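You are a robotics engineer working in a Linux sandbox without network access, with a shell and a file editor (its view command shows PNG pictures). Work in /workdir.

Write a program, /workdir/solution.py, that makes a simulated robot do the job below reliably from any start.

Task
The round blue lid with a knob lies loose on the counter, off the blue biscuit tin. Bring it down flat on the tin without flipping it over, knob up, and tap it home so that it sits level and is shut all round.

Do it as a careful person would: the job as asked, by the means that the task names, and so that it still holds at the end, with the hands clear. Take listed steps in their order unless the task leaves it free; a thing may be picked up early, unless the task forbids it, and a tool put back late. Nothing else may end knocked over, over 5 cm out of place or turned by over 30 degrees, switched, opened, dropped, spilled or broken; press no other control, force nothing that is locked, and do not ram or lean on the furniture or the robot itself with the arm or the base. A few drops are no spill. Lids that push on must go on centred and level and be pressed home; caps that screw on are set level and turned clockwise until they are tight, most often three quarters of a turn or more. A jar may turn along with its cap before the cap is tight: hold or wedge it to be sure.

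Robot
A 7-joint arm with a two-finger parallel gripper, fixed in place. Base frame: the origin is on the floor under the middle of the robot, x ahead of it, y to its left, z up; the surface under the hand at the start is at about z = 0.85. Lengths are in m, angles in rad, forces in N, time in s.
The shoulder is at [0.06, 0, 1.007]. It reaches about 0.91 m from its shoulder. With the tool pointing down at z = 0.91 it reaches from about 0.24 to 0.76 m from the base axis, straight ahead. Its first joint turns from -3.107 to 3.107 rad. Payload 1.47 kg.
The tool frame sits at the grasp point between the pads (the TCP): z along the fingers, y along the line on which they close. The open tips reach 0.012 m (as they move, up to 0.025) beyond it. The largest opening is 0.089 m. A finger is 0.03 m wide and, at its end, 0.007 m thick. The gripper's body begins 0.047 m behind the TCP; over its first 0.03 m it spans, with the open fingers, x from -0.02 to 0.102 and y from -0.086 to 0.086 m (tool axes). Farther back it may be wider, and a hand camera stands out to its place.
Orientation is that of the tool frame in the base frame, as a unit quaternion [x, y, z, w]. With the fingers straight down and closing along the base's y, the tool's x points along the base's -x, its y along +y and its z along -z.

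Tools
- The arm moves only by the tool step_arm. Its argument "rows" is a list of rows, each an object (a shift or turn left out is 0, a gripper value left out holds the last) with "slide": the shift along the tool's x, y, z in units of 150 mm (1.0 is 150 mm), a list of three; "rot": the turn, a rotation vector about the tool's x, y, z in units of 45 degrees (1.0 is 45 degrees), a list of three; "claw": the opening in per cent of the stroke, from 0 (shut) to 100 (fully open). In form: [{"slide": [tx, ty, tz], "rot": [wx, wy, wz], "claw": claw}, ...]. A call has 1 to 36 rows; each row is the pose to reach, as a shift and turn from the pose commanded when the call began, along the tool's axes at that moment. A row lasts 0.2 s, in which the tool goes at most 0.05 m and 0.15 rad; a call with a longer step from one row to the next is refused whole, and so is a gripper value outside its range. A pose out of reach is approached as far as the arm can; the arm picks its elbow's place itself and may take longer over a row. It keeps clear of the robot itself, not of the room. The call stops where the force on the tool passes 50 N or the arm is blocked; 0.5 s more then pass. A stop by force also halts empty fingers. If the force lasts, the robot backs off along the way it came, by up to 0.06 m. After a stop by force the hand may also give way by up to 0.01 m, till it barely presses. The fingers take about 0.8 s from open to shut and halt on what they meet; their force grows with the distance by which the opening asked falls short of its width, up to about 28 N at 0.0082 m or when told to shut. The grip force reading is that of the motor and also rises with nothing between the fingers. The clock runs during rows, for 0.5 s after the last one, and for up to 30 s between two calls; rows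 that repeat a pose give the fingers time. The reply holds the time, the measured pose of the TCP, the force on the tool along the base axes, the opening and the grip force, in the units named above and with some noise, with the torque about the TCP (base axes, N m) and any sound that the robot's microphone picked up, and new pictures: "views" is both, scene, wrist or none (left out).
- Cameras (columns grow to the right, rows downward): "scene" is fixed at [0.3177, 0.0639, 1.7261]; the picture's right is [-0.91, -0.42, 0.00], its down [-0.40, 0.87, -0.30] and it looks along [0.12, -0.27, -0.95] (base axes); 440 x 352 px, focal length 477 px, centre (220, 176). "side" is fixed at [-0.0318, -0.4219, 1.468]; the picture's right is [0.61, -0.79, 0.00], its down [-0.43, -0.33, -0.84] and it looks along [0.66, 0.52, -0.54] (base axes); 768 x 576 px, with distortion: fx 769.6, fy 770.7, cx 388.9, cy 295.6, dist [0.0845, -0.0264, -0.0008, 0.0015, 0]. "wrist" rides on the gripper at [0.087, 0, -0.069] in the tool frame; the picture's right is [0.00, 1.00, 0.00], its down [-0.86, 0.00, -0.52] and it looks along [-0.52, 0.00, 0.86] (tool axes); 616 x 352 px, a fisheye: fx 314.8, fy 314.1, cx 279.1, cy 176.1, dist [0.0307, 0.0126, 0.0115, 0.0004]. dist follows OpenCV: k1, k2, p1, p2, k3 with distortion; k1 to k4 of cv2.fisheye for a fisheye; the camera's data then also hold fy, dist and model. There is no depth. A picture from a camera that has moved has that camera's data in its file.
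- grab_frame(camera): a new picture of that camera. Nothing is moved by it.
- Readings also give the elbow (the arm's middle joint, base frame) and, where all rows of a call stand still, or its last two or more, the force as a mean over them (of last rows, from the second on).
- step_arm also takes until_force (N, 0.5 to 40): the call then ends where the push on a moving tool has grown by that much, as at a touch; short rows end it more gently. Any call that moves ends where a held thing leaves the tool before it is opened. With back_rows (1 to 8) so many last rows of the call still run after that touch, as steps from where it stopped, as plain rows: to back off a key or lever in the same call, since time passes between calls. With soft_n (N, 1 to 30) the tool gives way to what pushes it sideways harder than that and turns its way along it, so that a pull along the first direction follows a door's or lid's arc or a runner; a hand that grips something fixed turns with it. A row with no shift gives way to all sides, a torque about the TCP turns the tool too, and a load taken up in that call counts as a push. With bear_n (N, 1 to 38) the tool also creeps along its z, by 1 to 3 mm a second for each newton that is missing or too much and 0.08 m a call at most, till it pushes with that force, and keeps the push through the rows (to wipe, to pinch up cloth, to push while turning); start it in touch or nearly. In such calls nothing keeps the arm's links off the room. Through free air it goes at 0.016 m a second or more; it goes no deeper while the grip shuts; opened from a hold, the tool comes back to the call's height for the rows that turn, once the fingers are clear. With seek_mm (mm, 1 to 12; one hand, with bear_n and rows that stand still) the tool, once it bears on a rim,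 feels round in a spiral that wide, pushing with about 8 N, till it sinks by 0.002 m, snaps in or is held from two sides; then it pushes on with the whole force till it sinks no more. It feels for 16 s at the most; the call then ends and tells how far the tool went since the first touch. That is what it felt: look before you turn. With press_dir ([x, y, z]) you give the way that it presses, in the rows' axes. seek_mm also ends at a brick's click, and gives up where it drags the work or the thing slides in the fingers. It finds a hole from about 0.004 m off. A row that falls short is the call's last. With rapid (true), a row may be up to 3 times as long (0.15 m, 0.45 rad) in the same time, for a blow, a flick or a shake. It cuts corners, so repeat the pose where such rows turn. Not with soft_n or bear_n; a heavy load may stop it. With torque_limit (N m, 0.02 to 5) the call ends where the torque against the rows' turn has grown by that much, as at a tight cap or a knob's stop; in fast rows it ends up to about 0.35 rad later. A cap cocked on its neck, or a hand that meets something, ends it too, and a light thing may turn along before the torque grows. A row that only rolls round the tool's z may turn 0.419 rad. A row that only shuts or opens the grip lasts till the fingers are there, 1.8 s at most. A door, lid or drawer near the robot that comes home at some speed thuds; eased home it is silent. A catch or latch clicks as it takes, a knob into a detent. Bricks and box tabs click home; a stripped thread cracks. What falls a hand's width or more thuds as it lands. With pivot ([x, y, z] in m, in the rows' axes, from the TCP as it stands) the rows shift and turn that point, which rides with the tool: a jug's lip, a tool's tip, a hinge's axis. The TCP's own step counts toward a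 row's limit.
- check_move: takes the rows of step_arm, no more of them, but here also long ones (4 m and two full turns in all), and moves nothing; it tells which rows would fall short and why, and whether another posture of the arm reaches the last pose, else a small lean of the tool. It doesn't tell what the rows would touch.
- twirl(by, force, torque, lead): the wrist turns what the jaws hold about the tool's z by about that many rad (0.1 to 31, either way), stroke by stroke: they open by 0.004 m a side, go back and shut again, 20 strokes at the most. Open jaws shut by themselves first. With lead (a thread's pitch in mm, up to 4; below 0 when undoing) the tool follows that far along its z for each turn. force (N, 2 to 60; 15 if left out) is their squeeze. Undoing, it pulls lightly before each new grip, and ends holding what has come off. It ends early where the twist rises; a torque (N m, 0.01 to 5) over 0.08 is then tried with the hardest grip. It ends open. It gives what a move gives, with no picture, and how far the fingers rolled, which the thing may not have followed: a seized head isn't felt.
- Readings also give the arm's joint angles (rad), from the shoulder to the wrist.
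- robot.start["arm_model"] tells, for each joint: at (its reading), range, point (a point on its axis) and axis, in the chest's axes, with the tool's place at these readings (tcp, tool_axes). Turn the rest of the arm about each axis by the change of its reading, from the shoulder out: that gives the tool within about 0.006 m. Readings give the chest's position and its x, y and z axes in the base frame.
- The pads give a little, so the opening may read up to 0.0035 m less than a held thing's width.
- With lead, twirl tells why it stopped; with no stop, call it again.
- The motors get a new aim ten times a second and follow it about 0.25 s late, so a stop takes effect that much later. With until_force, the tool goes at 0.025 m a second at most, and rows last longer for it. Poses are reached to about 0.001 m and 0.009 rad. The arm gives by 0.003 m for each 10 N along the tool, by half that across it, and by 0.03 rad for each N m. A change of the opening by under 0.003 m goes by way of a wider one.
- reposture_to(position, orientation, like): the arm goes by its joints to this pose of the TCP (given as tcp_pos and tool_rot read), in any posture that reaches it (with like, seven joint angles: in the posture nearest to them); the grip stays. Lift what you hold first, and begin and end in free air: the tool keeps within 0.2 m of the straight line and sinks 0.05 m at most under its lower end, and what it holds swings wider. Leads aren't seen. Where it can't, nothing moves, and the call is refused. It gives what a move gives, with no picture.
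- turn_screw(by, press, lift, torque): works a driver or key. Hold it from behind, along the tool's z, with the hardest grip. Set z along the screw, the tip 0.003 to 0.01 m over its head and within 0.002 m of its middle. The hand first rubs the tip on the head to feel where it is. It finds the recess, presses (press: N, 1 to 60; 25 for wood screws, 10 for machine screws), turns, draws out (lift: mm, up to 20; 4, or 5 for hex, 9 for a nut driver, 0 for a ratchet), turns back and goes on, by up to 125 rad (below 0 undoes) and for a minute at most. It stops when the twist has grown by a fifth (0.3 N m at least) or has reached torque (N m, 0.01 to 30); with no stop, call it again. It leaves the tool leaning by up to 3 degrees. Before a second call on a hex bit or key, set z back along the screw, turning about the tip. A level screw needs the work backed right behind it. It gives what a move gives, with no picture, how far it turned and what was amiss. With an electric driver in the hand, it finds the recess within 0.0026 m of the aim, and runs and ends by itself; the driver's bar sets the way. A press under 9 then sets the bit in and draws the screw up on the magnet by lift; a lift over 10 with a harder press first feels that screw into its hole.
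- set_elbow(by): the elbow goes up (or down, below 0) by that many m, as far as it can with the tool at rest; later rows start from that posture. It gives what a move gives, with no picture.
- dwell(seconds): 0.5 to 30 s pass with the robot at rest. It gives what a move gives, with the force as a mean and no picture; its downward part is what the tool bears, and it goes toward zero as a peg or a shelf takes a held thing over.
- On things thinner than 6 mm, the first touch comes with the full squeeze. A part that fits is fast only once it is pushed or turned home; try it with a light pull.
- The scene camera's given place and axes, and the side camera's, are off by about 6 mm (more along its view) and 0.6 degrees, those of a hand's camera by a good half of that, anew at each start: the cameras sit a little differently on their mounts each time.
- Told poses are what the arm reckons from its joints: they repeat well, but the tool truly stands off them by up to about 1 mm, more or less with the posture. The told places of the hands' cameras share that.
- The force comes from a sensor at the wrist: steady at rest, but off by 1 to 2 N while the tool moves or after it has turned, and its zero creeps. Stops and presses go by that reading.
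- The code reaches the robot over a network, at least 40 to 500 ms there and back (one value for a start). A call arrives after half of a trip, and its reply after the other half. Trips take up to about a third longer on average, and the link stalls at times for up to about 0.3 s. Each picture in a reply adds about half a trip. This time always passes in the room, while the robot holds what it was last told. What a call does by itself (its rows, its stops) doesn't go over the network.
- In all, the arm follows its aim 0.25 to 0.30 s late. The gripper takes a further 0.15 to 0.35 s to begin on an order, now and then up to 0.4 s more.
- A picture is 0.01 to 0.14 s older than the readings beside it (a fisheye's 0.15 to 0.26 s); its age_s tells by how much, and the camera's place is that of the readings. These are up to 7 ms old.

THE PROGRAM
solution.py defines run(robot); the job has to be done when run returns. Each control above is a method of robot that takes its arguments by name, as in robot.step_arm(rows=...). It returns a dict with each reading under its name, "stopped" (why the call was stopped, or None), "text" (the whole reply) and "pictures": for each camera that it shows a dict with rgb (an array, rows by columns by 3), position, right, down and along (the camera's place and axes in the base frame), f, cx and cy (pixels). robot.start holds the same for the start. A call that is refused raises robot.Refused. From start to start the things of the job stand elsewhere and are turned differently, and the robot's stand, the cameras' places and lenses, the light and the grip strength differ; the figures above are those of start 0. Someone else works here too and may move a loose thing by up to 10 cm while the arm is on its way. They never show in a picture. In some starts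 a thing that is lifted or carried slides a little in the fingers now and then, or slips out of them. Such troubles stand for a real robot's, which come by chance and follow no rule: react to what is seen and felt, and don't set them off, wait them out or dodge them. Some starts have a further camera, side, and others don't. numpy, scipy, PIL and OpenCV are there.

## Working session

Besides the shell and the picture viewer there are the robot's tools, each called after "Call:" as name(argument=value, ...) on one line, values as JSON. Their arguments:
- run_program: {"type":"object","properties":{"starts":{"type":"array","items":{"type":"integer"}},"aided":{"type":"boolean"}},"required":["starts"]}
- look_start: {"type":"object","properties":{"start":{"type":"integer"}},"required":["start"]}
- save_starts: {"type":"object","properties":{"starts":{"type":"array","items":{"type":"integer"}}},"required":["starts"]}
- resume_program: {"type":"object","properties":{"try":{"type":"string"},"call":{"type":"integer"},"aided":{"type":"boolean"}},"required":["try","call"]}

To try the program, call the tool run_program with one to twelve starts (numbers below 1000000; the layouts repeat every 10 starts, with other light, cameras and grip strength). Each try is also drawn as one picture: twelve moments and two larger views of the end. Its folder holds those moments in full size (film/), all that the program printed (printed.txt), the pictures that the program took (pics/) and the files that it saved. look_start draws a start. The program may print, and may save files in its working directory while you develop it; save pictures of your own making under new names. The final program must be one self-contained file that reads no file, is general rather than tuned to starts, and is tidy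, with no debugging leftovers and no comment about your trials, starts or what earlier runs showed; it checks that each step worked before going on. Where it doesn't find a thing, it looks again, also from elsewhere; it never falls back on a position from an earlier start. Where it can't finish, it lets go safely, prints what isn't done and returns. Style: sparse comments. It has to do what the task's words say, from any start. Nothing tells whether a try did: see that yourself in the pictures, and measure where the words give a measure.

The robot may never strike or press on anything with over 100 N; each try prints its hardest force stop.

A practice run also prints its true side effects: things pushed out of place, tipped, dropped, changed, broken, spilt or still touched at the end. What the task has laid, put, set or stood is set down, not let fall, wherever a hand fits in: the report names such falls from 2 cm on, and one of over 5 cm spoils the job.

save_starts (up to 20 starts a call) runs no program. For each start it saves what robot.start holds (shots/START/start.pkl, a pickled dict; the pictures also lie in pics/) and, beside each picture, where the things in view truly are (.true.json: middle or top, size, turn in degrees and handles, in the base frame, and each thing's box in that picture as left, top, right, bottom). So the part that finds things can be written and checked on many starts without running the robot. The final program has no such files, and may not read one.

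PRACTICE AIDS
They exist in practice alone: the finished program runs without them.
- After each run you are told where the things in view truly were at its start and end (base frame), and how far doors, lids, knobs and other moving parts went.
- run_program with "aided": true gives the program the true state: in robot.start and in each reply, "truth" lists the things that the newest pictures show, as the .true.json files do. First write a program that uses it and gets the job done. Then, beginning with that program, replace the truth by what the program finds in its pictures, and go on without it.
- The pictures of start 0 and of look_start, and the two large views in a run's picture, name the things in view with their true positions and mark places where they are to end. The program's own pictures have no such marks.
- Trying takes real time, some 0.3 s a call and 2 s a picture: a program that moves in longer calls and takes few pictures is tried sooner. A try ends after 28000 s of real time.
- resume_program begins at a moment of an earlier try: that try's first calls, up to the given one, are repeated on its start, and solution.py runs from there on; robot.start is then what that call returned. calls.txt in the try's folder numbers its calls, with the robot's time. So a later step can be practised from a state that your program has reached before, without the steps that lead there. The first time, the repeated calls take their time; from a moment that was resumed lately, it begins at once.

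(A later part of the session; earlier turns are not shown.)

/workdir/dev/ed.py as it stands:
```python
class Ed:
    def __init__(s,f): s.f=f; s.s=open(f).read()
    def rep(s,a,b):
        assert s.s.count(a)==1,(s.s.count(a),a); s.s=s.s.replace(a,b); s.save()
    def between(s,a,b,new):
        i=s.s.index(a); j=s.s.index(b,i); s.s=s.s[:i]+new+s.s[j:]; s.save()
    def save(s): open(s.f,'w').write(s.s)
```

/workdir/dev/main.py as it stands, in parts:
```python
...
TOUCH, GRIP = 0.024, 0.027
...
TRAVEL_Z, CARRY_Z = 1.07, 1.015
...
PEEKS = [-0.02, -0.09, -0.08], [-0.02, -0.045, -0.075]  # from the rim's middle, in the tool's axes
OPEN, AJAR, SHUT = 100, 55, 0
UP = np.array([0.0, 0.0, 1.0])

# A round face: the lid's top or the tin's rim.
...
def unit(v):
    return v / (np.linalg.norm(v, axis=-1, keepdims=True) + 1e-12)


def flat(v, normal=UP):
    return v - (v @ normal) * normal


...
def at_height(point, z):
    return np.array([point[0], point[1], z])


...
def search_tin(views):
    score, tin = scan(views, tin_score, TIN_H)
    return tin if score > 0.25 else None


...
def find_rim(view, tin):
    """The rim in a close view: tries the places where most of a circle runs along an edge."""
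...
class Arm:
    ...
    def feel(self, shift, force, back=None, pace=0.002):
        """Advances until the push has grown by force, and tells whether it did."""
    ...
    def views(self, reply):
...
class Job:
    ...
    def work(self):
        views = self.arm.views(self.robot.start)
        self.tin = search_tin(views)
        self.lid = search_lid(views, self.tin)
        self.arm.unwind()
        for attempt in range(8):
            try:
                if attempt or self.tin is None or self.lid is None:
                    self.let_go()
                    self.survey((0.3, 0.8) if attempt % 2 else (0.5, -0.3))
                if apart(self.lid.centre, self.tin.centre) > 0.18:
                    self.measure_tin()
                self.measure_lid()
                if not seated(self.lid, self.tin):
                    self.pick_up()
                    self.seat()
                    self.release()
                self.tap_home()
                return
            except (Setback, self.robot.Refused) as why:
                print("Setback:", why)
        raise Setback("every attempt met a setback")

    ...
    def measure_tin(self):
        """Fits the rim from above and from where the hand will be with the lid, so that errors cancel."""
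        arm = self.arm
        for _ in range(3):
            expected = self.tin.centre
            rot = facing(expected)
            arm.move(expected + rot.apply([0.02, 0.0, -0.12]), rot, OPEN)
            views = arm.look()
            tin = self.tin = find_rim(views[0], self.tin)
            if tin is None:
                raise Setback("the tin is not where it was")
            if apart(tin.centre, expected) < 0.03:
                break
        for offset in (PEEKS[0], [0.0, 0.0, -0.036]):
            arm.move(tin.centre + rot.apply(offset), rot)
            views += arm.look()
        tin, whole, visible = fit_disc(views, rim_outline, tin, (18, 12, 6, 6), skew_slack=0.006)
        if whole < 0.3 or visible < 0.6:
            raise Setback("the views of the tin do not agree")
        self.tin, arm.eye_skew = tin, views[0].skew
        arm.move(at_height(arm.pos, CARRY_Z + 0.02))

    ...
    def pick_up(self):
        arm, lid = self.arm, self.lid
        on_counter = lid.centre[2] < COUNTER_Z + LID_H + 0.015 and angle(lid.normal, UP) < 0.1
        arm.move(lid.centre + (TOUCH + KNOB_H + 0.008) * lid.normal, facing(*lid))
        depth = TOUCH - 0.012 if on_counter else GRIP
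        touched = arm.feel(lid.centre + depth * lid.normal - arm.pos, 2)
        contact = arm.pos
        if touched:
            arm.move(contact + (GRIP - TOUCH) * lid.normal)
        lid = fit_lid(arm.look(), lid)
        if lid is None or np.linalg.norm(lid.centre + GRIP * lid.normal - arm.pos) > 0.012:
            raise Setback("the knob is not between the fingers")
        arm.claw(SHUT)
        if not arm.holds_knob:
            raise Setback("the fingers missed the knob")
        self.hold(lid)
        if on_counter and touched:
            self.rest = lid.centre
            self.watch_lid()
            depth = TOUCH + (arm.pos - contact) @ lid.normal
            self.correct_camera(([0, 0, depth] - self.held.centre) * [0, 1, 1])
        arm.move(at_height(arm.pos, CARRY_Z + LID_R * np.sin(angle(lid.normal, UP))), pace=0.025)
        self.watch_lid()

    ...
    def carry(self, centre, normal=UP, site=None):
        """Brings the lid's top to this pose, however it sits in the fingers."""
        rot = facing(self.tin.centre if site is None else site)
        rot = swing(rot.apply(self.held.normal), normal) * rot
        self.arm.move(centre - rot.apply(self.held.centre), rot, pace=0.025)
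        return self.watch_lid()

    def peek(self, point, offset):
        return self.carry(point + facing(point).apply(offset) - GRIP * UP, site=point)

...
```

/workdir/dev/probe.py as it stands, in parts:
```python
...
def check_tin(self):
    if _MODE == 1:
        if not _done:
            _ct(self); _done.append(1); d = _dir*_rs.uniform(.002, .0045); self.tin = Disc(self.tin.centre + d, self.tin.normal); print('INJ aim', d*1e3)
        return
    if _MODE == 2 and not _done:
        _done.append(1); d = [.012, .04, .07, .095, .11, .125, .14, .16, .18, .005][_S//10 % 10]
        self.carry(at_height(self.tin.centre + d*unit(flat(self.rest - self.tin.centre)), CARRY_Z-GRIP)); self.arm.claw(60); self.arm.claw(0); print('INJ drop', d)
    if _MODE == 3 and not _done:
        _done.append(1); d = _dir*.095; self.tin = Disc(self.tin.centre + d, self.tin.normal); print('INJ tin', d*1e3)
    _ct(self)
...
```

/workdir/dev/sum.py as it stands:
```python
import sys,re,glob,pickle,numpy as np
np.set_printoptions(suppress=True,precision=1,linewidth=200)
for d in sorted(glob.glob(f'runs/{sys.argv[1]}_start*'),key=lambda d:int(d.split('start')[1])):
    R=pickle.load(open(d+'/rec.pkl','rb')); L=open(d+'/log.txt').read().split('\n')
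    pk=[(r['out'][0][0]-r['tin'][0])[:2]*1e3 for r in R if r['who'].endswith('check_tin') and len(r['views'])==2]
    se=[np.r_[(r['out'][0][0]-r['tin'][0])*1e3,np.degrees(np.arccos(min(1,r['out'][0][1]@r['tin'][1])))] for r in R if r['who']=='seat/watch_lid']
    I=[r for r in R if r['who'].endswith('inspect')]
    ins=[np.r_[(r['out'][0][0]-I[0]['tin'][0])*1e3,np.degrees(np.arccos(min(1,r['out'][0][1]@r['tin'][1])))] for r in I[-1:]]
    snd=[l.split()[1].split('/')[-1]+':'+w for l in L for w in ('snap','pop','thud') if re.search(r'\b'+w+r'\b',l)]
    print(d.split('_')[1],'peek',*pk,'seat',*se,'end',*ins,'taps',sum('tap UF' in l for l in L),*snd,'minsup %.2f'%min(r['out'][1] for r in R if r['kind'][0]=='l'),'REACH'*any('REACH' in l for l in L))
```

Call:
run_program(starts=[200,211,233,257,301,303], aided=true)

```text
start 200: the program ran to its end; ended at 261 s after 189 calls; force stops 1, the hardest at 50 N; side effects: none; picture: runs/014_start200/film.png
truly, at the start (base frame, m): biscuit tin middle [0.477, -0.025, 0.892], turned 92.0 degrees; lid middle [0.54, -0.24, 0.867], turned -90.0 degrees; microwave high power button middle [0.645, 0.253, 1.043], slid to -0.0 (shut 0.0, open 0.001); microwave 10 s button middle [0.645, 0.26, 0.994], slid to -0.0 (shut 0.0, open 0.001)
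truly, at the end (base frame, m): biscuit tin middle [0.49, 0.068, 0.892], turned 87.0 degrees; lid middle [0.491, 0.068, 0.939], turned -63.0 degrees; microwave high power button middle [0.645, 0.253, 1.043], slid to -0.0 (shut 0.0, open 0.001); microwave 10 s button middle [0.645, 0.26, 0.994], slid to -0.0 (shut 0.0, open 0.001); microwave medium power button middle [0.645, 0.281, 1.043], slid to -0.0 (shut 0.0, open 0.001); microwave start button middle [0.645, 0.26, 0.961], slid to -0.0 (shut 0.0, open 0.001); microwave low power button middle [0.645, 0.309, 1.043], slid to -0.0 (shut 0.0, open 0.001); microwave 1 min button middle [0.645, 0.302, 0.994], slid to -0.0 (shut 0.0, open 0.001); microwave stop button middle [0.645, 0.302, 0.961], slid to -0.0 (shut 0.0, open 0.001)
truly, parts that move: microwave high power button slides from 0 (shut) to 1 (open) mm: -0 at the start, -0 to -0 on the way, -0 at the end; microwave 10 s button slides from 0 (shut) to 1 (open) mm: -0 at the start, -0 to -0 on the way, -0 at the end; microwave start button slides from 0 (shut) to 1 (open) mm: -0 at the start, -0 to -0 on the way, -0 at the end; microwave medium power button slides from 0 (shut) to 1 (open) mm: -0 at the start, -0 to -0 on the way, -0 at the end; microwave 1 min button slides from 0 (shut) to 1 (open) mm: -0 at the start, -0 to -0 on the way, -0 at the end; microwave low power button slides from 0 (shut) to 1 (open) mm: -0 at the start, -0 to -0 on the way, -0 at the end; microwave stop button slides from 0 (shut) to 1 (open) mm: -0 at the start, -0 to -0 on the way, -0 at the end
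Setback: the views of the tin do not agree
Setback: a move was stopped in row 8: the held thing left the tool; the commanded pose is now the measured one
Setback: a move was stopped in row 9: the held thing left the tool; the commanded pose is now the measured one
Setback: a move was stopped in row 9: the held thing left the tool; the commanded pose is now the measured one
Setback: a move was stopped in row 15: the held thing left the tool; the commanded pose is now the measured one
Setback: a move was stopped in row 9: the held thing left the tool; the commanded pose is now the measured one
The lid is on the tin, level and tapped home.
t 260.5 latched True

start 211: the program ran to its end; ended at 161 s after 124 calls; force stops 0; side effects: none; picture: runs/014_start211/film.png
truly, at the start (base frame, m): biscuit tin middle [0.475, 0.125, 0.892], turned 178.0 degrees; microwave low power button middle [0.645, 0.309, 1.043], slid to -0.0 (shut 0.0, open 0.001); microwave medium power button middle [0.645, 0.281, 1.043], slid to -0.0 (shut 0.0, open 0.001); microwave high power button middle [0.645, 0.253, 1.043], slid to -0.0 (shut 0.0, open 0.001); microwave 1 min button middle [0.645, 0.302, 0.994], slid to -0.0 (shut 0.0, open 0.001); microwave 10 s button middle [0.645, 0.26, 0.994], slid to -0.0 (shut 0.0, open 0.001); microwave stop button middle [0.645, 0.302, 0.961], slid to -0.0 (shut 0.0, open 0.001); microwave start button middle [0.645, 0.26, 0.961], slid to -0.0 (shut 0.0, open 0.001)
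truly, at the end (base frame, m): biscuit tin middle [0.491, 0.05, 0.892], turned 178.0 degrees; lid middle [0.491, 0.05, 0.938], turned -46.0 degrees; microwave high power button middle [0.645, 0.253, 1.043], slid to -0.0 (shut 0.0, open 0.001); microwave 10 s button middle [0.645, 0.26, 0.994], slid to -0.0 (shut 0.0, open 0.001); microwave medium power button middle [0.645, 0.281, 1.043], slid to -0.0 (shut 0.0, open 0.001); microwave start button middle [0.645, 0.26, 0.961], slid to -0.0 (shut 0.0, open 0.001); microwave low power button middle [0.645, 0.309, 1.043], slid to -0.0 (shut 0.0, open 0.001); microwave 1 min button middle [0.645, 0.302, 0.994], slid to -0.0 (shut 0.0, open 0.001); microwave stop button middle [0.645, 0.302, 0.961], slid to -0.0 (shut 0.0, open 0.001)
truly, parts that move: microwave low power button slides from 0 (shut) to 1 (open) mm: -0 at the start, -0 to -0 on the way, -0 at the end; microwave medium power button slides from 0 (shut) to 1 (open) mm: -0 at the start, -0 to -0 on the way, -0 at the end; microwave high power button slides from 0 (shut) to 1 (open) mm: -0 at the start, -0 to -0 on the way, -0 at the end; microwave 1 min button slides from 0 (shut) to 1 (open) mm: -0 at the start, -0 to -0 on the way, -0 at the end; microwave 10 s button slides from 0 (shut) to 1 (open) mm: -0 at the start, -0 to -0 on the way, -0 at the end; microwave stop button slides from 0 (shut) to 1 (open) mm: -0 at the start, -0 to -0 on the way, -0 at the end; microwave start button slides from 0 (shut) to 1 (open) mm: -0 at the start, -0 to -0 on the way, -0 at the end
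Setback: the views of the tin do not agree
Setback: a move was stopped in row 9: the held thing left the tool; the commanded pose is now the measured one
INJ drop 0.04
Setback: the lid is not seen in the fingers
The lid is on the tin, level and tapped home.
t 161.1 latched True

start 233: the program ran to its end; ended at 122 s after 80 calls; force stops 0; side effects: none; picture: runs/014_start233/film.png
truly, at the start (base frame, m): biscuit tin middle [0.561, 0.24, 0.892], turned 98.0 degrees; lid middle [0.59, -0.24, 0.867], turned -90.0 degrees; microwave high power button middle [0.695, 0.253, 1.043], slid to -0.0 (shut 0.0, open 0.001); microwave medium power button middle [0.695, 0.281, 1.043], slid to -0.0 (shut 0.0, open 0.001); microwave 10 s button middle [0.695, 0.26, 0.994], slid to -0.0 (shut 0.0, open 0.001); microwave start button middle [0.695, 0.26, 0.961], slid to -0.0 (shut 0.0, open 0.001); microwave low power button middle [0.695, 0.309, 1.043], slid to -0.0 (shut 0.0, open 0.001)
truly, at the end (base frame, m): biscuit tin middle [0.561, 0.24, 0.892], turned 98.0 degrees; lid middle [0.561, 0.24, 0.939], turned -26.0 degrees; microwave high power button middle [0.695, 0.253, 1.043], slid to -0.0 (shut 0.0, open 0.001); microwave 10 s button middle [0.695, 0.26, 0.994], slid to -0.0 (shut 0.0, open 0.001); microwave medium power button middle [0.695, 0.281, 1.043], slid to -0.0 (shut 0.0, open 0.001); microwave start button middle [0.695, 0.26, 0.961], slid to -0.0 (shut 0.0, open 0.001); microwave low power button middle [0.695, 0.309, 1.043], slid to -0.0 (shut 0.0, open 0.001); microwave 1 min button middle [0.695, 0.302, 0.994], slid to -0.0 (shut 0.0, open 0.001); microwave stop button middle [0.695, 0.302, 0.961], slid to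 -0.0 (shut 0.0, open 0.001)
truly, parts that move: microwave high power button slides from 0 (shut) to 1 (open) mm: -0 at the start, -0 to -0 on the way, -0 at the end; microwave medium power button slides from 0 (shut) to 1 (open) mm: -0 at the start, -0 to -0 on the way, -0 at the end; microwave 10 s button slides from 0 (shut) to 1 (open) mm: -0 at the start, -0 to -0 on the way, -0 at the end; microwave start button slides from 0 (shut) to 1 (open) mm: -0 at the start, -0 to -0 on the way, -0 at the end; microwave low power button slides from 0 (shut) to 1 (open) mm: -0 at the start, -0 to -0 on the way, -0 at the end; microwave 1 min button slides from 0 (shut) to 1 (open) mm: -0 at the start, -0 to -0 on the way, -0 at the end; microwave stop button slides from 0 (shut) to 1 (open) mm: -0 at the start, -0 to -0 on the way, -0 at the end; microwave door turns from 0 (shut) to 100 (open) degrees: 0 at the start, 0 to 0 on the way, 0 at the end
INJ drop 0.095
Setback: the lid is not seen in the fingers
The lid is on the tin, level and tapped home.
t 122.0 latched True

start 257: the program ran to its end; ended at 121 s after 82 calls; force stops 0; side effects: none; picture: runs/014_start257/film.png
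truly, at the start (base frame, m): biscuit tin middle [0.522, 0.013, 0.892], turned 95.0 degrees; lid middle [0.54, -0.29, 0.867], turned -90.0 degrees
truly, at the end (base frame, m): biscuit tin middle [0.522, 0.013, 0.892], turned 95.0 degrees; lid middle [0.522, 0.013, 0.938], turned -42.0 degrees; microwave high power button middle [0.645, 0.203, 1.043], slid to -0.0 (shut 0.0, open 0.001); microwave 10 s button middle [0.645, 0.21, 0.994], slid to -0.0 (shut 0.0, open 0.001); microwave medium power button middle [0.645, 0.231, 1.043], slid to -0.0 (shut 0.0, open 0.001); microwave start button middle [0.645, 0.21, 0.961], slid to -0.0 (shut 0.0, open 0.001); microwave low power button middle [0.645, 0.259, 1.043], slid to -0.0 (shut 0.0, open 0.001); microwave 1 min button middle [0.645, 0.252, 0.994], slid to -0.0 (shut 0.0, open 0.001); microwave stop button middle [0.645, 0.252, 0.961], slid to -0.0 (shut 0.0, open 0.001)
truly, parts that move: microwave high power button slides from 0 (shut) to 1 (open) mm: -0 at the start, -0 to -0 on the way, -0 at the end; microwave 10 s button slides from 0 (shut) to 1 (open) mm: -0 at the start, -0 to -0 on the way, -0 at the end; microwave medium power button slides from 0 (shut) to 1 (open) mm: -0 at the start, -0 to -0 on the way, -0 at the end; microwave start button slides from 0 (shut) to 1 (open) mm: -0 at the start, -0 to -0 on the way, -0 at the end; microwave low power button slides from 0 (shut) to 1 (open) mm: -0 at the start, -0 to -0 on the way, -0 at the end; microwave 1 min button slides from 0 (shut) to 1 (open) mm: -0 at the start, -0 to -0 on the way, -0 at the end; microwave stop button slides from 0 (shut) to 1 (open) mm: -0 at the start, -0 to -0 on the way, -0 at the end; microwave door turns from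 0 (shut) to 100 (open) degrees: 0 at the start, 0 to 0 on the way, 0 at the end
INJ drop 0.125
Setback: the lid is not seen in the fingers
The lid is on the tin, level and tapped home.
t 120.5 latched True

start 301: the program ran to its end; ended at 98 s after 64 calls; force stops 0; side effects: none; picture: runs/014_start301/film.png
truly, at the start (base frame, m): biscuit tin middle [0.475, 0.125, 0.892], turned 178.0 degrees; lid middle [0.54, -0.24, 0.867], turned -90.0 degrees; microwave high power button middle [0.645, 0.253, 1.043], slid to -0.0 (shut 0.0, open 0.001); microwave 10 s button middle [0.645, 0.26, 0.994], slid to -0.0 (shut 0.0, open 0.001)
truly, at the end (base frame, m): biscuit tin middle [0.475, 0.125, 0.892], turned 178.0 degrees; lid middle [0.476, 0.125, 0.939], turned -47.0 degrees; microwave high power button middle [0.645, 0.253, 1.043], slid to -0.0 (shut 0.0, open 0.001); microwave 10 s button middle [0.645, 0.26, 0.994], slid to -0.0 (shut 0.0, open 0.001); microwave medium power button middle [0.645, 0.281, 1.043], slid to -0.0 (shut 0.0, open 0.001); microwave start button middle [0.645, 0.26, 0.961], slid to -0.0 (shut 0.0, open 0.001); microwave low power button middle [0.645, 0.309, 1.043], slid to -0.0 (shut 0.0, open 0.001); microwave 1 min button middle [0.645, 0.302, 0.994], slid to -0.0 (shut 0.0, open 0.001); microwave stop button middle [0.645, 0.302, 0.961], slid to -0.0 (shut 0.0, open 0.001)
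truly, parts that move: microwave high power button slides from 0 (shut) to 1 (open) mm: -0 at the start, -0 to -0 on the way, -0 at the end; microwave 10 s button slides from 0 (shut) to 1 (open) mm: -0 at the start, -0 to -0 on the way, -0 at the end; microwave medium power button slides from 0 (shut) to 1 (open) mm: -0 at the start, -0 to -0 on the way, -0 at the end; microwave start button slides from 0 (shut) to 1 (open) mm: -0 at the start, -0 to -0 on the way, -0 at the end; microwave low power button slides from 0 (shut) to 1 (open) mm: -0 at the start, -0 to -0 on the way, -0 at the end; microwave 1 min button slides from 0 (shut) to 1 (open) mm: -0 at the start, -0 to -0 on the way, -0 at the end; microwave stop button slides from 0 (shut) to 1 (open) mm: -0 at the start, -0 to -0 on the way, -0 at the end; microwave door turns from 0 (shut) to 100 (open) degrees: 0 at the start, 0 to 0 on the way, 0 at the end
INJ tin [-49.52  81.07   0.  ]
The lid is on the tin, level and tapped home.
t 97.8 latched True

start 303: the program ran to its end; ended at 101 s after 61 calls; force stops 0; side effects: none; picture: runs/014_start303/film.png
truly, at the start (base frame, m): biscuit tin middle [0.561, 0.24, 0.892], turned 98.0 degrees; lid middle [0.59, -0.24, 0.867], turned -90.0 degrees
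truly, at the end (base frame, m): biscuit tin middle [0.561, 0.24, 0.892], turned 98.0 degrees; lid middle [0.561, 0.24, 0.939], turned -40.0 degrees; microwave high power button middle [0.695, 0.253, 1.043], slid to -0.0 (shut 0.0, open 0.001); microwave 10 s button middle [0.695, 0.26, 0.994], slid to -0.0 (shut 0.0, open 0.001); microwave medium power button middle [0.695, 0.281, 1.043], slid to -0.0 (shut 0.0, open 0.001); microwave start button middle [0.695, 0.26, 0.961], slid to -0.0 (shut 0.0, open 0.001); microwave low power button middle [0.695, 0.309, 1.043], slid to -0.0 (shut 0.0, open 0.001); microwave 1 min button middle [0.695, 0.302, 0.994], slid to -0.0 (shut 0.0, open 0.001); microwave stop button middle [0.695, 0.302, 0.961], slid to -0.0 (shut 0.0, open 0.001)
truly, parts that move: microwave high power button slides from 0 (shut) to 1 (open) mm: -0 at the start, -0 to -0 on the way, -0 at the end; microwave medium power button slides from 0 (shut) to 1 (open) mm: -0 at the start, -0 to -0 on the way, -0 at the end; microwave 10 s button slides from 0 (shut) to 1 (open) mm: -0 at the start, -0 to -0 on the way, -0 at the end; microwave low power button slides from 0 (shut) to 1 (open) mm: -0 at the start, -0 to -0 on the way, -0 at the end; microwave 1 min button slides from 0 (shut) to 1 (open) mm: -0 at the start, -0 to -0 on the way, -0 at the end; microwave start button slides from 0 (shut) to 1 (open) mm: -0 at the start, -0 to -0 on the way, -0 at the end; microwave stop button slides from 0 (shut) to 1 (open) mm: -0 at the start, -0 to -0 on the way, -0 at the end; microwave door turns from 0 (shut) to 100 (open) degrees: 0 at the start, 0 to 0 on the way, 0 at the end
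INJ tin [  0.08 -95.     0.  ]
The lid is on the tin, level and tapped home.
t 101.2 latched True
```

```bash
cd /workdir; cut -c1-190 runs/014_start200/log.txt | grep -v "fit#.*watch_lid\|scan\|search_lid\|let_go\|survey" | head -150
```

```text
1.7   [ 350.   -75.7 1090.1] F [-0.3, 0.0, 0.2] T [0.02, -0.05, 0.0] w 0.0889    
8.0   [ 350.2  -75.8 1090.4] F [-0.5, -0.5, -0.3] T [0.08, -0.1, -0.06] w 0.0889    [-0.192, -0.604, -0.042, 2.229, -0.026, 1.513, -2.557]
10.0 measure_tin  [ 463.2   -8.1 1053.9] F [-0.5, -0.4, 0.1] T [0.06, -0.09, -0.04] w 0.0889    
      pic wrist bis[477 -25 892] t0 lid[ 540 -240  867] t0
    fit#0 measure_tin rim 1 [472.04 -26.26 933.04] [0.17 0.01] sup 0.97 1.00
12.2 measure_tin  [ 438.2 -112.5 1016.1] F [-0.4, -0.2, 0.1] T [0.04, -0.08, -0.04] w 0.0889    
      pic wrist bis[477 -25 892] t0 lid[ 540 -240  867] t0
13.9 measure_tin  [472.4 -25.9 970.9] F [-0.4, -0.5, 0.0] T [0.09, -0.08, -0.04] w 0.0889    
      pic wrist bis[490  68 892] t0 lid[ 540 -240  867] t0
    fit#1 measure_tin rim 3 [473.68 -23.97 933.64] [ 1.02 -0.31] sup 0.03 0.04
      pic wrist bis[490  68 892] t0 lid[ 540 -240  867] t0
      pic scene bis[490  68 892] t0 lid[ 540 -240  867] t0
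      pic wrist bis[490  68 892] t0 lid[ 540 -240  867] t0
      pic side bis[490  68 892] t0 lid[ 540 -240  867] t0
27.1 measure_tin  [ 472.3   67.2 1055.8] F [0.0, -0.3, -0.1] T [0.04, -0.02, -0.03] w 0.0889    
      pic wrist bis[490  68 892] t0 lid[ 540 -240  867] t0
    fit#2 measure_tin rim 1 [486.01  65.61 933.22] [0.16 0.08] sup 1.00 0.99
29.1 measure_tin  [ 468.4  -25.2 1014.8] F [-0.2, -0.2, 0.1] T [0.03, -0.05, -0.03] w 0.0889    
      pic wrist bis[490  68 892] t0 lid[ 540 -240  867] t0
30.9 measure_tin  [485.8  67.  971.3] F [-0.3, -0.3, -0.1] T [0.05, -0.06, -0.03] w 0.0889    
      pic wrist bis[490  68 892] t0 lid[ 540 -240  867] t0
    fit#3 measure_tin rim 3 [487.94  67.47 933.84] [ 0.5  -0.11] sup 0.65 0.97
32.6 measure_tin  [ 485.5   66.4 1035.3] F [-0.3, -0.2, 0.1] T [0.03, -0.06, -0.04] w 0.0889    
35.8 measure_lid  [ 512.3 -233.9 1016.4] F [-0.6, -0.6, -0.4] T [0.09, -0.12, -0.07] w 0.0889    
      pic wrist bis[490  68 892] t0 lid[ 540 -240  867] t0
    fit#4 measure_lid lid 1 [ 538.22 -237.95  865.65] [ 0.09 -0.22] sup 0.99 0.98
37.7 measure_lid  [ 539.  -237.2  935.6] F [-0.6, -0.5, -0.1] T [0.06, -0.12, -0.07] w 0.049    
      pic wrist bis[490  68 892] t0 lid[ 540 -240  867] t0
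    fit#5 measure_lid lid 2 [ 538.37 -237.92  865.76] [0.12 0.03] sup 0.60 0.93
39.0 pick_up  [ 538.2 -238.5  914.8] F [-0.9, -0.8, -0.1] T [0.13, -0.18, -0.07] w 0.049    
42.6 pick_up UF [ 538.5 -237.9  890.5] F [0.0, 0.2, 0.9] T [-0.04, 0.07, 0.0] w 0.049 stopped in row 15: the force on the tool changed by as much as was ask   [-0.302, 0.298, -0.175, 1.894, 
43.6 pick_up  [ 538.6 -237.9  893.6] F [0.0, 0.0, 0.0] T [-0.01, 0.01, 0.01] w 0.049    
      pic wrist bis[490  68 892] t0 lid[ 540 -240  867] t0
    fit#6 pick_up lid 1 [ 538.57 -237.98  865.77] [ 0.25 -0.05] sup 0.52 0.92
45.3 pick_up  [ 538.5 -238.   893.5] F [-0.2, 0.1, 0.5] T [-0.03, 0.01, 0.06] w 0.0212    
      pic wrist bis[490  68 892] t0 lid[ 541 -240  867] t0
47.7 pick_up  [ 538.6 -237.6 1005.1] F [-0.2, 0.2, 0.4] T [-0.03, -0.02, 0.0] w 0.0 stopped in row 8: the held thing left the tool; the commanded pose is    
      pic wrist bis[490  68 892] t0 lid[ 549 -242  868] t0
      pic scene bis[490  68 892] t0 lid[ 549 -242  868] t0
      pic wrist bis[490  68 892] t0 lid[ 549 -242  868] t0
      pic side bis[490  68 892] t0 lid[ 549 -242  868] t0
62.2 measure_tin  [ 471.6   78.1 1054.6] F [0.3, 0.5, 0.2] T [-0.08, 0.07, 0.05] w 0.0889    
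      pic wrist bis[490  68 892] t0 lid[ 549 -242  868] t0
    fit#8 measure_tin rim 1 [487.06  66.36 934.42] [0.1 0. ] sup 0.98 1.01
64.4 measure_tin  [ 471.8  -25.4 1015.5] F [0.3, 0.7, 0.3] T [-0.13, 0.06, 0.05] w 0.0889    
      pic wrist bis[490  68 892] t0 lid[ 549 -242  868] t0
66.1 measure_tin  [487.   67.1 970.8] F [0.5, 0.7, 0.3] T [-0.13, 0.09, 0.05] w 0.0889    
      pic wrist bis[490  68 892] t0 lid[ 549 -242  868] t0
    fit#9 measure_tin rim 3 [488.77  67.48 935.32] [ 0.13 -0.47] sup 0.65 0.97
67.9 measure_tin  [ 487.2   67.1 1035. ] F [0.3, 0.5, 0.1] T [-0.08, 0.06, 0.04] w 0.0889    
71.1 measure_lid  [ 522.7 -234.2 1016.3] F [0.3, 0.3, 0.0] T [-0.04, 0.04, 0.01] w 0.0889    
      pic wrist bis[490  68 892] t0 lid[ 549 -242  868] t0
    fit#10 measure_lid lid 1 [ 548.45 -240.74  868.05] [-0.92 -0.12] sup 1.00 0.99
73.0 measure_lid  [ 547.4 -240.8  938.2] F [0.0, 0.1, 0.1] T [-0.03, -0.01, 0.01] w 0.049    
      pic wrist bis[490  68 892] t0 lid[ 549 -242  868] t0
    fit#11 measure_lid lid 2 [ 548.52 -240.62  868.01] [-0.51 -0.24] sup 0.61 0.95
74.4 pick_up  [ 548.1 -240.9  916.9] F [0.2, 0.1, 0.0] T [-0.02, 0.03, 0.01] w 0.049    
78.3 pick_up UF [ 548.8 -241.2  891.3] F [-0.4, 0.1, 2.6] T [-0.04, 0.03, -0.01] w 0.049 stopped in row 17: the force on the tool changed by as much as was ask   [-0.339, 0.319, -0.134, 1.86
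79.4 pick_up  [ 548.2 -240.3  894.1] F [-0.2, 0.3, 0.1] T [-0.05, -0.03, 0.0] w 0.049    
      pic wrist bis[490  68 892] t0 lid[ 548 -243  868] t0
    fit#12 pick_up lid 1 [ 547.27 -241.09  867.86] [-0.6 -0. ] sup 0.50 0.93
81.2 pick_up  [ 548.2 -240.4  894.5] F [-0.1, 0.5, 0.2] T [-0.06, -0.03, 0.0] w 0.0212    
      pic wrist bis[490  68 892] t0 lid[ 550 -241  868] t0
83.8 pick_up  [ 548.5 -240.5 1010.2] F [0.1, 0.0, 0.1] T [-0.02, 0.01, 0.0] w 0.0 stopped in row 9: the held thing left the tool; the commanded pose is    
      pic wrist bis[490  68 892] t0 lid[ 545 -238  868] t0
      pic scene bis[490  68 892] t0 lid[ 545 -238  868] t0
      pic wrist bis[490  68 892] t0 lid[ 545 -238  868] t0
      pic side bis[490  68 892] t0 lid[ 545 -238  868] t0
97.8 measure_tin  [ 472.6   67.3 1056.4] F [0.2, 0.6, 0.5] T [-0.1, 0.03, 0.04] w 0.0889    
      pic wrist bis[490  68 892] t0 lid[ 545 -238  868] t0
    fit#14 measure_tin rim 1 [488.39  67.09 934.79] [ 0.01 -0.03] sup 1.00 0.99
99.8 measure_tin  [ 469.9  -23.1 1014.5] F [0.4, 0.5, 0.4] T [-0.09, 0.06, 0.04] w 0.0889    
      pic wrist bis[490  68 892] t0 lid[ 545 -238  868] t0
101.5 measure_tin  [489.3  67.8 970.6] F [0.0, 0.6, 0.5] T [-0.09, 0.01, 0.04] w 0.0889    
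      pic wrist bis[490  68 892] t0 lid[ 545 -238  868] t0
    fit#15 measure_tin rim 3 [487.56  66.59 934.51] [ 0.34 -0.23] sup 0.64 0.99
103.2 measure_tin  [ 488.8   67.4 1035.9] F [0.4, 0.6, 0.6] T [-0.1, 0.07, 0.05] w 0.0889    
106.5 measure_lid  [ 521.3 -234.2 1018. ] F [-0.4, 0.4, 0.2] T [-0.06, -0.06, 0.01] w 0.0889    
      pic wrist bis[490  68 892] t0 lid[ 545 -238  868] t0
    fit#16 measure_lid lid 1 [ 543.03 -236.69  867.27] [-0.5   0.02] sup 0.93 0.99
108.3 measure_lid  [ 542.8 -236.6  937.3] F [-0.2, 0.3, 0.2] T [-0.06, -0.04, 0.01] w 0.049    
      pic wrist bis[490  68 892] t0 lid[ 545 -238  868] t0
    fit#17 measure_lid lid 2 [ 543.   -236.68  866.86] [-0.25  0.15] sup 0.61 0.95
109.7 pick_up  [ 542.7 -236.4  915.8] F [0.1, 0.0, 0.3] T [-0.02, 0.0, 0.0] w 0.049    
113.3 pick_up UF [ 542.9 -236.7  891.6] F [-0.1, 0.1, -0.2] T [0.0, -0.02, 0.01] w 0.049 stopped in row 15: the force on the tool passed its limit at 50 N (the   [-0.387, 0.3, -0.077, 1.881,
114.3 pick_up  [ 544.  -236.5  894.6] F [0.0, -0.1, -0.2] T [0.02, -0.01, 0.01] w 0.049    
      pic wrist bis[490  68 892] t0 lid[ 545 -238  868] t1
    fit#18 pick_up lid 1 [ 542.7  -236.52  867.01] [-0.44  0.03] sup 0.49 0.88
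116.0 pick_up  [ 543.8 -236.6  894.4] F [-0.1, 0.0, -0.2] T [-0.02, -0.01, 0.0] w 0.0212    
      pic wrist bis[490  68 892] t0 lid[ 546 -238  868] t0
118.5 pick_up  [ 543.2 -236.3 1010.5] F [-0.5, 0.2, -0.2] T [-0.02, -0.07, 0.01] w 0.0 stopped in row 9: the held thing left the tool; the commanded pose is    
      pic wrist bis[490  68 892] t0 lid[ 542 -232  868] t0
      pic scene bis[490  68 892] t0 lid[ 542 -232  868] t0
      pic wrist bis[490  68 892] t0 lid[ 542 -232  868] t0
      pic side bis[490  68 892] t0 lid[ 542 -232  868] t0
133.3 measure_tin  [ 471.8   78.3 1055.7] F [0.4, 0.2, -0.1] T [-0.04, 0.07, 0.04] w 0.0889    
      pic wrist bis[490  68 892] t0 lid[ 542 -232  868] t0
    fit#20 measure_tin rim 1 [487.72  66.43 935.1 ] [ 0.06 -0.01] sup 0.98 1.00
135.5 measure_tin  [ 471.5  -25.5 1014.1] F [0.1, 0.3, 0.0] T [-0.05, 0.03, 0.05] w 0.0889    
      pic wrist bis[490  68 892] t0 lid[ 542 -232  868] t0
137.3 measure_tin  [488.4  67.5 970.8] F [0.2, 0.3, 0.0] T [-0.05, 0.04, 0.05] w 0.0889    
      pic wrist bis[490  68 892] t0 lid[ 542 -232  868] t0
    fit#21 measure_tin rim 3 [488.09  66.78 935.61] [ 0.3  -0.38] sup 0.66 0.98
139.1 measure_tin  [ 488.    67.2 1035.7] F [0.3, 0.4, 0.0] T [-0.06, 0.05, 0.04] w 0.0889    
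142.1 measure_lid  [ 512.2 -224.3 1015.4] F [0.0, -0.1, -0.6] T [0.01, -0.01, 0.01] w 0.0889    
      pic wrist bis[490  68 892] t0 lid[ 542 -232  868] t0
    fit#22 measure_lid lid 1 [ 540.5  -230.93  867.86] [-0.59 -0.18] sup 0.99 0.99
144.0 measure_lid  [ 539.2 -230.6  938. ] F [0.0, 0.2, -0.4] T [-0.04, -0.01, 0.0] w 0.049    
      pic wrist bis[490  68 892] t0 lid[ 542 -232  868] t0
    fit#23 measure_lid lid 2 [ 540.49 -230.82  868.  ] [-0.36 -0.22] sup 0.59 0.91
145.3 pick_up  [ 540.6 -231.5  917.3] F [-0.4, -0.1, -0.3] T [0.01, -0.06, 0.01] w 0.049    
149.2 pick_up UF [ 540.8 -231.3  891.4] F [0.1, 0.0, 1.2] T [0.0, 0.02, -0.01] w 0.049 stopped in row 16: the force on the tool changed by as much as was ask   [-0.426, 0.284, -0.03, 1.906, 
150.2 pick_up  [ 539.9 -230.6  894.6] F [0.3, 0.0, 0.0] T [0.0, 0.05, -0.01] w 0.049    
      pic wrist bis[490  68 892] t0 lid[ 542 -233  868] t0
    fit#24 pick_up lid 1 [ 540.45 -231.21  867.59] [-0.48  0.07] sup 0.51 0.92
152.1 pick_up  [ 539.8 -230.7  894.4] F [0.1, -0.2, 0.0] T [0.01, 0.03, -0.02] w 0.0205    
      pic wrist bis[490  68 892] t0 lid[ 543 -233  868] t0
154.7 pick_up  [ 540.3 -230.7 1015.6] F [0.4, -0.1, -1.1] T [0.02, 0.07, -0.01] w 0.0205    
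      pic wrist bis[490  68 892] t0 lid[ 543 -233  989] t0
158.6 seat/check_tin/carry  [ 496.8   12.  1016.2] F [0.6, 0.8, -0.1] T [-0.11, 0.1, 0.03] w 0.0 stopped in row 15: the held thing left the tool; the commanded pose is   
      pic wrist bis[490  68 892] t0 lid[516 -65 915] t30
      pic scene bis[490  68 892] t0 lid[516 -65 915] t30
      pic wrist bis[490  68 892] t0 lid[516 -65 915] t30
      pic side bis[490  68 892] t0 lid[516 -65 915] t30
172.4 measure_lid  [ 488.7  -67.5 1060.3] F [0.6, 0.2, 0.3] T [-0.04, 0.09, 0.02] w 0.0889    
      pic wrist bis[490  68 892] t0 lid[516 -65 915] t30
    fit#27 measure_lid lid 1 [513.51 -65.18 915.03] [  4.99 -28.2 ] sup 0.99 0.99
174.7 measure_lid  [ 519.8 -100.2  975.4] F [1.1, -0.1, 0.0] T [0.0, 0.17, 0.07] w 0.049    
      pic wrist bis[490  68 892] t0 lid[516 -65 915] t30
    fit#28 measure_lid lid 2 [513.34 -65.41 915.57] [  5.  -28.2] sup 0.63 0.99
176.0 pick_up  [517.4 -88.9 957.8] F [1.3, -0.3, 0.0] T [0.04, 0.2, 0.08] w 0.049    
178.8 pick_up UF [515.9 -78.4 939.9] F [-0.2, 0.0, 0.2] T [-0.02, -0.03, 0.0] w 0.049    [-0.346, 0.201, -0.042, 1.895, 0.457, 1.363, -3.004]
      pic wrist bis[490  68 892] t0 lid[516 -65 915] t30
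    fit#29 pick_up lid 1 [513.15 -66.04 915.96] [  4.74 -28.11] sup 0.54 1.00
181.0 pick_up  [515.8 -78.8 939.8] F [-0.1, -0.1, 0.2] T [0.0, -0.04, 0.01] w 0.0212    
183.7 pick_up  [ 515.7  -79.1 1064.7] F [0.0, 0.0, 0.1] T [-0.01, 0.0, 0.01] w 0.0 stopped in row 9: the held thing left the tool; the commanded pose is    
      pic wrist bis[490  68 892] t0 lid[523 -63 915] t30
      pic scene bis[490  68 892] t0 lid[523 -63 915] t30
      pic wrist bis[490  68 892] t0 lid[523 -63 915] t30
      pic side bis[490  68 892] t0 lid[523 -63 915] t30
197.6 measure_lid  [ 499.7  -65.9 1060.7] F [-1.0, 0.2, 0.3] T [-0.03, -0.17, 0.05] w 0.0889    
      pic wrist bis[490  68 892] t0 lid[523 -63 915] t30
    fit#30 measure_lid lid 1 [520.82 -63.74 916.02] [  6.28 -28.2 ] sup 1.00 1.03
199.8 measure_lid  [528.6 -98.4 977.2] F [-0.2, 0.0, 0.1] T [-0.01, -0.02, 0.0] w 0.049    
      pic wrist bis[490  68 892] t0 lid[523 -63 915] t30
    fit#31 measure_lid lid 2 [520.96 -63.81 916.18] [  6.08 -28.18] sup 0.63 0.98
201.2 pick_up  [526.2 -87.5 958.6] F [-0.2, 0.2, 0.0] T [-0.03, -0.02, 0.0] w 0.049    
204.2 pick_up UF [524.1 -77.5 939.3] F [0.0, -0.1, -0.1] T [0.02, 0.0, 0.01] w 0.049    [-0.415, 0.246, 0.045, 1.836, 0.428, 1.391, -2.976]
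      pic wrist bis[490  68 892] t0 lid[523 -63 915] t30
    fit#32 pick_up lid 1 [521.   -63.79 917.17] [  6.08 -28.06] sup 0.52 0.96
```

View /workdir/runs/014_start200/film.png

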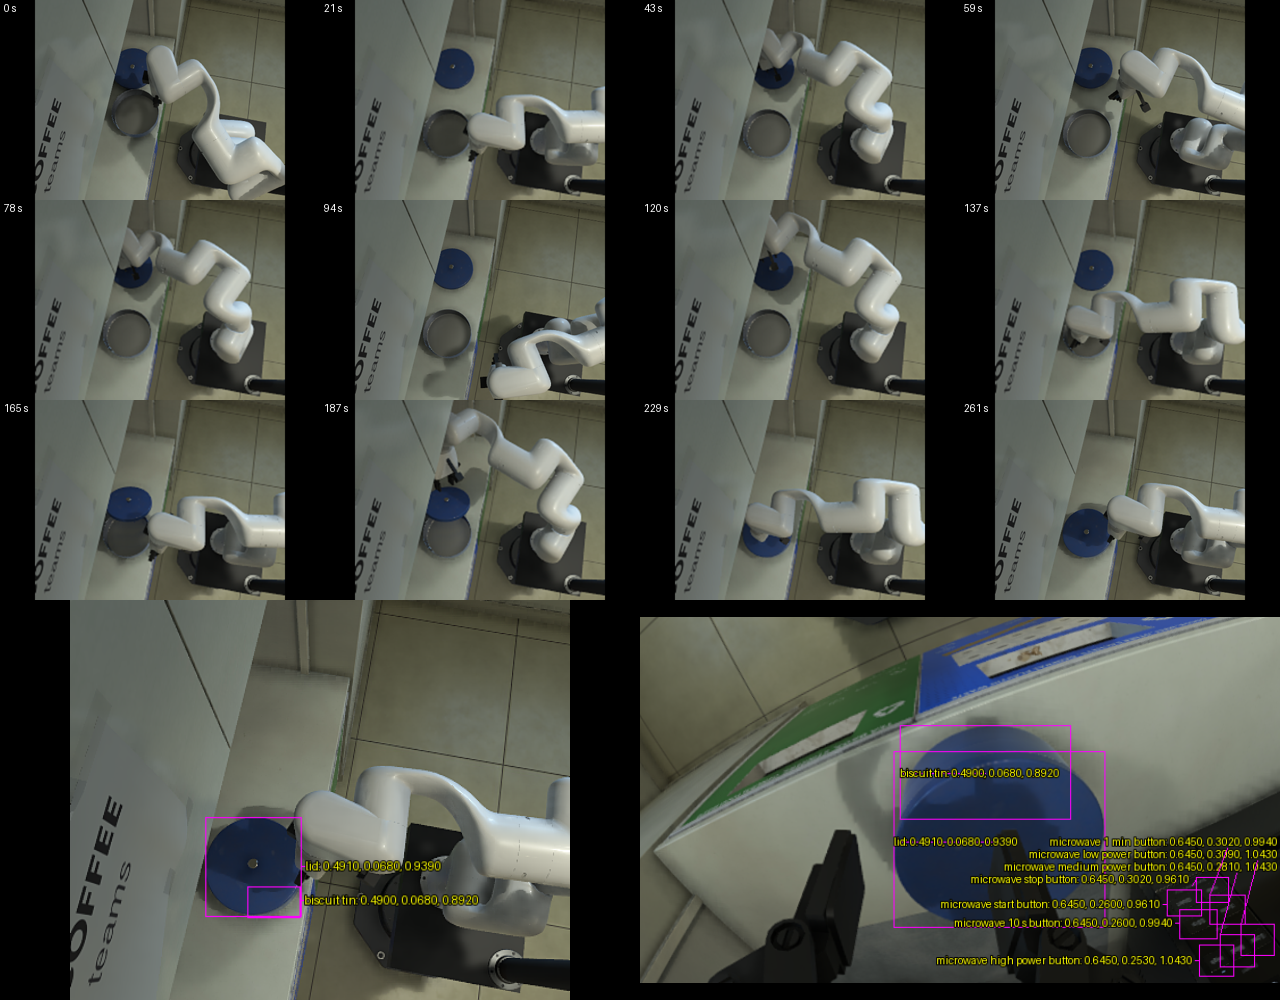

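```bash
cd /workdir; python - <<'E'
import sys; sys.path.insert(0,'dev')
from ed import Ed
e=Ed('dev/main.py')
e.rep("for attempt in range(8):","for attempt in range(ATTEMPTS):")
e.rep("OPEN, AJAR, SHUT = 100, 55, 0\n","OPEN, AJAR, SHUT = 100, 55, 0\nATTEMPTS = 16\n")
e.rep("touched = arm.feel(lid.centre + depth * lid.normal - arm.pos, 2)","touched = arm.feel(lid.centre + depth * lid.normal - arm.pos, 2, pace=0.001)")
e.rep("            self.tin = search_tin(views)\n        self.lid = lid","            self.tin = search_tin(views) or self.tin\n        self.lid = lid")
e.rep("""        arm = self.arm
        for _ in range(3):
            expected = self.tin.centre
""","""        arm, tin = self.arm, self.tin
        for _ in range(3):
            expected = tin.centre
""")
e.rep("tin = self.tin = find_rim(views[0], self.tin)","tin = find_rim(views[0], tin)")
p=Ed('dev/probe.py')
p.rep("""        self.carry(at_height(self.tin.centre + d*unit(flat(self.rest - self.tin.centre)), CARRY_Z-GRIP)); self.arm""","""        self.peek(self.tin.centre, PEEKS[0]) if d in (.18, .16) else self.carry(at_height(self.tin.centre + d*unit(flat(self.rest - self.tin.centre)), CARRY_Z-GRIP if d > .02 else .972)); self.arm""")
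E
cat dev/main.py dev/probe.py > solution.py; python dev/sum.py 014; grep -h "pic wrist" runs/014_start233/log.txt | uniq | head -20;  grep -h "pic wrist" runs/014_start257/log.txt | uniq | head; grep -h "pic wrist" runs/014_start211/log.txt | uniq | head -20
```

```text
start200 peek [ 0.4 -0.1] seat [ 0.2 -0.1  3.9  0.3] end [0.5 0.2 4.2 0.4] taps 4 release:snap minsup 0.43 
start211 peek [ 0.4 -0.2] seat [0.6 0.3 4.6 0.4] end [0.5 0.3 3.1 0.6] taps 4 tap:snap minsup 0.41 
start233 peek [ 0.2 -0.5] seat [0.4 0.1 4.  0.1] end [ 0.4 -0.3  4.1  0.1] taps 4 release:snap minsup 0.43 
start257 peek [0.8 0.3] seat [0.5 0.2 4.9 0.3] end [0.3 0.7 2.9 0.5] taps 4 tap:snap minsup 0.00 
start301 peek [0.5 3.6] seat [-0.3 -0.4  4.1  0.4] end [-0.2  0.1  4.   0.3] taps 4 release:snap minsup 0.42 
start303 peek [ 0.2 95.4] seat [-0.1 -0.1  4.3  0.1] end [-0.4 -0.2  4.1  0.1] taps 4 release:snap minsup 0.41 
      pic wrist bis[561 240 892] t0 lid[ 590 -240  867] t0
      pic wrist bis[561 240 892] t0 lid[ 590 -240  987] t0
      pic wrist bis[561 240 892] t0 lid[569 146 988] t0
      pic wrist bis[561 240 892] t0 lid[579 100 914] t29
      pic wrist bis[561 240 892] t0 lid[ 579  100 1039] t29
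      pic wrist bis[561 240 892] t0 lid[573 150 989] t0
      pic wrist bis[561 240 892] t0 lid[576 193 983] t1
      pic wrist bis[561 240 892] t0 lid[561 240 972] t0
      pic wrist bis[561 240 892] t0 lid[561 240 957] t0
      pic wrist bis[561 240 892] t0 lid[561 240 939] t0
      pic wrist bis[522  13 892] t0 lid[ 540 -290  867] t0
      pic wrist bis[522  13 892] t0 lid[ 540 -290  987] t1
      pic wrist bis[522  13 892] t0 lid[ 531 -111  987] t0
      pic wrist bis[522  13 892] t0 lid[ 532 -126  914] t29
      pic wrist bis[522  13 892] t0 lid[ 534 -126 1038] t29
      pic wrist bis[522  13 892] t0 lid[495 -75 989] t0
      pic wrist bis[522  13 892] t0 lid[518 -36 983] t0
      pic wrist bis[522  13 892] t0 lid[522  12 972] t1
      pic wrist bis[522  13 892] t0 lid[523  12 957] t1
      pic wrist bis[522  13 892] t0 lid[522  13 957] t1
      pic wrist bis[475 125 892] t0 lid[ 540 -240  867] t0
      pic wrist bis[491  50 892] t0 lid[ 540 -240  867] t0
      pic wrist bis[491  50 892] t0 lid[ 538 -242  867] t0
      pic wrist bis[491  50 892] t0 lid[ 534 -240  868] t0
      pic wrist bis[491  50 892] t0 lid[ 535 -239  868] t0
      pic wrist bis[491  50 892] t0 lid[ 535 -239  989] t0
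      pic wrist bis[491  50 892] t0 lid[495  11 988] t0
      pic wrist bis[491  50 892] t0 lid[495   6 947] t10
      pic wrist bis[491  50 892] t0 lid[ 495    6 1005] t10
      pic wrist bis[491  50 892] t0 lid[472 -39 988] t0
      pic wrist bis[491  50 892] t0 lid[490   1 982] t0
      pic wrist bis[491  50 892] t0 lid[492  50 972] t0
      pic wrist bis[491  50 892] t0 lid[491  49 956] t1
      pic wrist bis[491  50 892] t0 lid[491  51 957] t1
      pic wrist bis[491  50 892] t0 lid[492  51 939] t0
      pic wrist bis[491  50 892] t0 lid[491  50 938] t0
```

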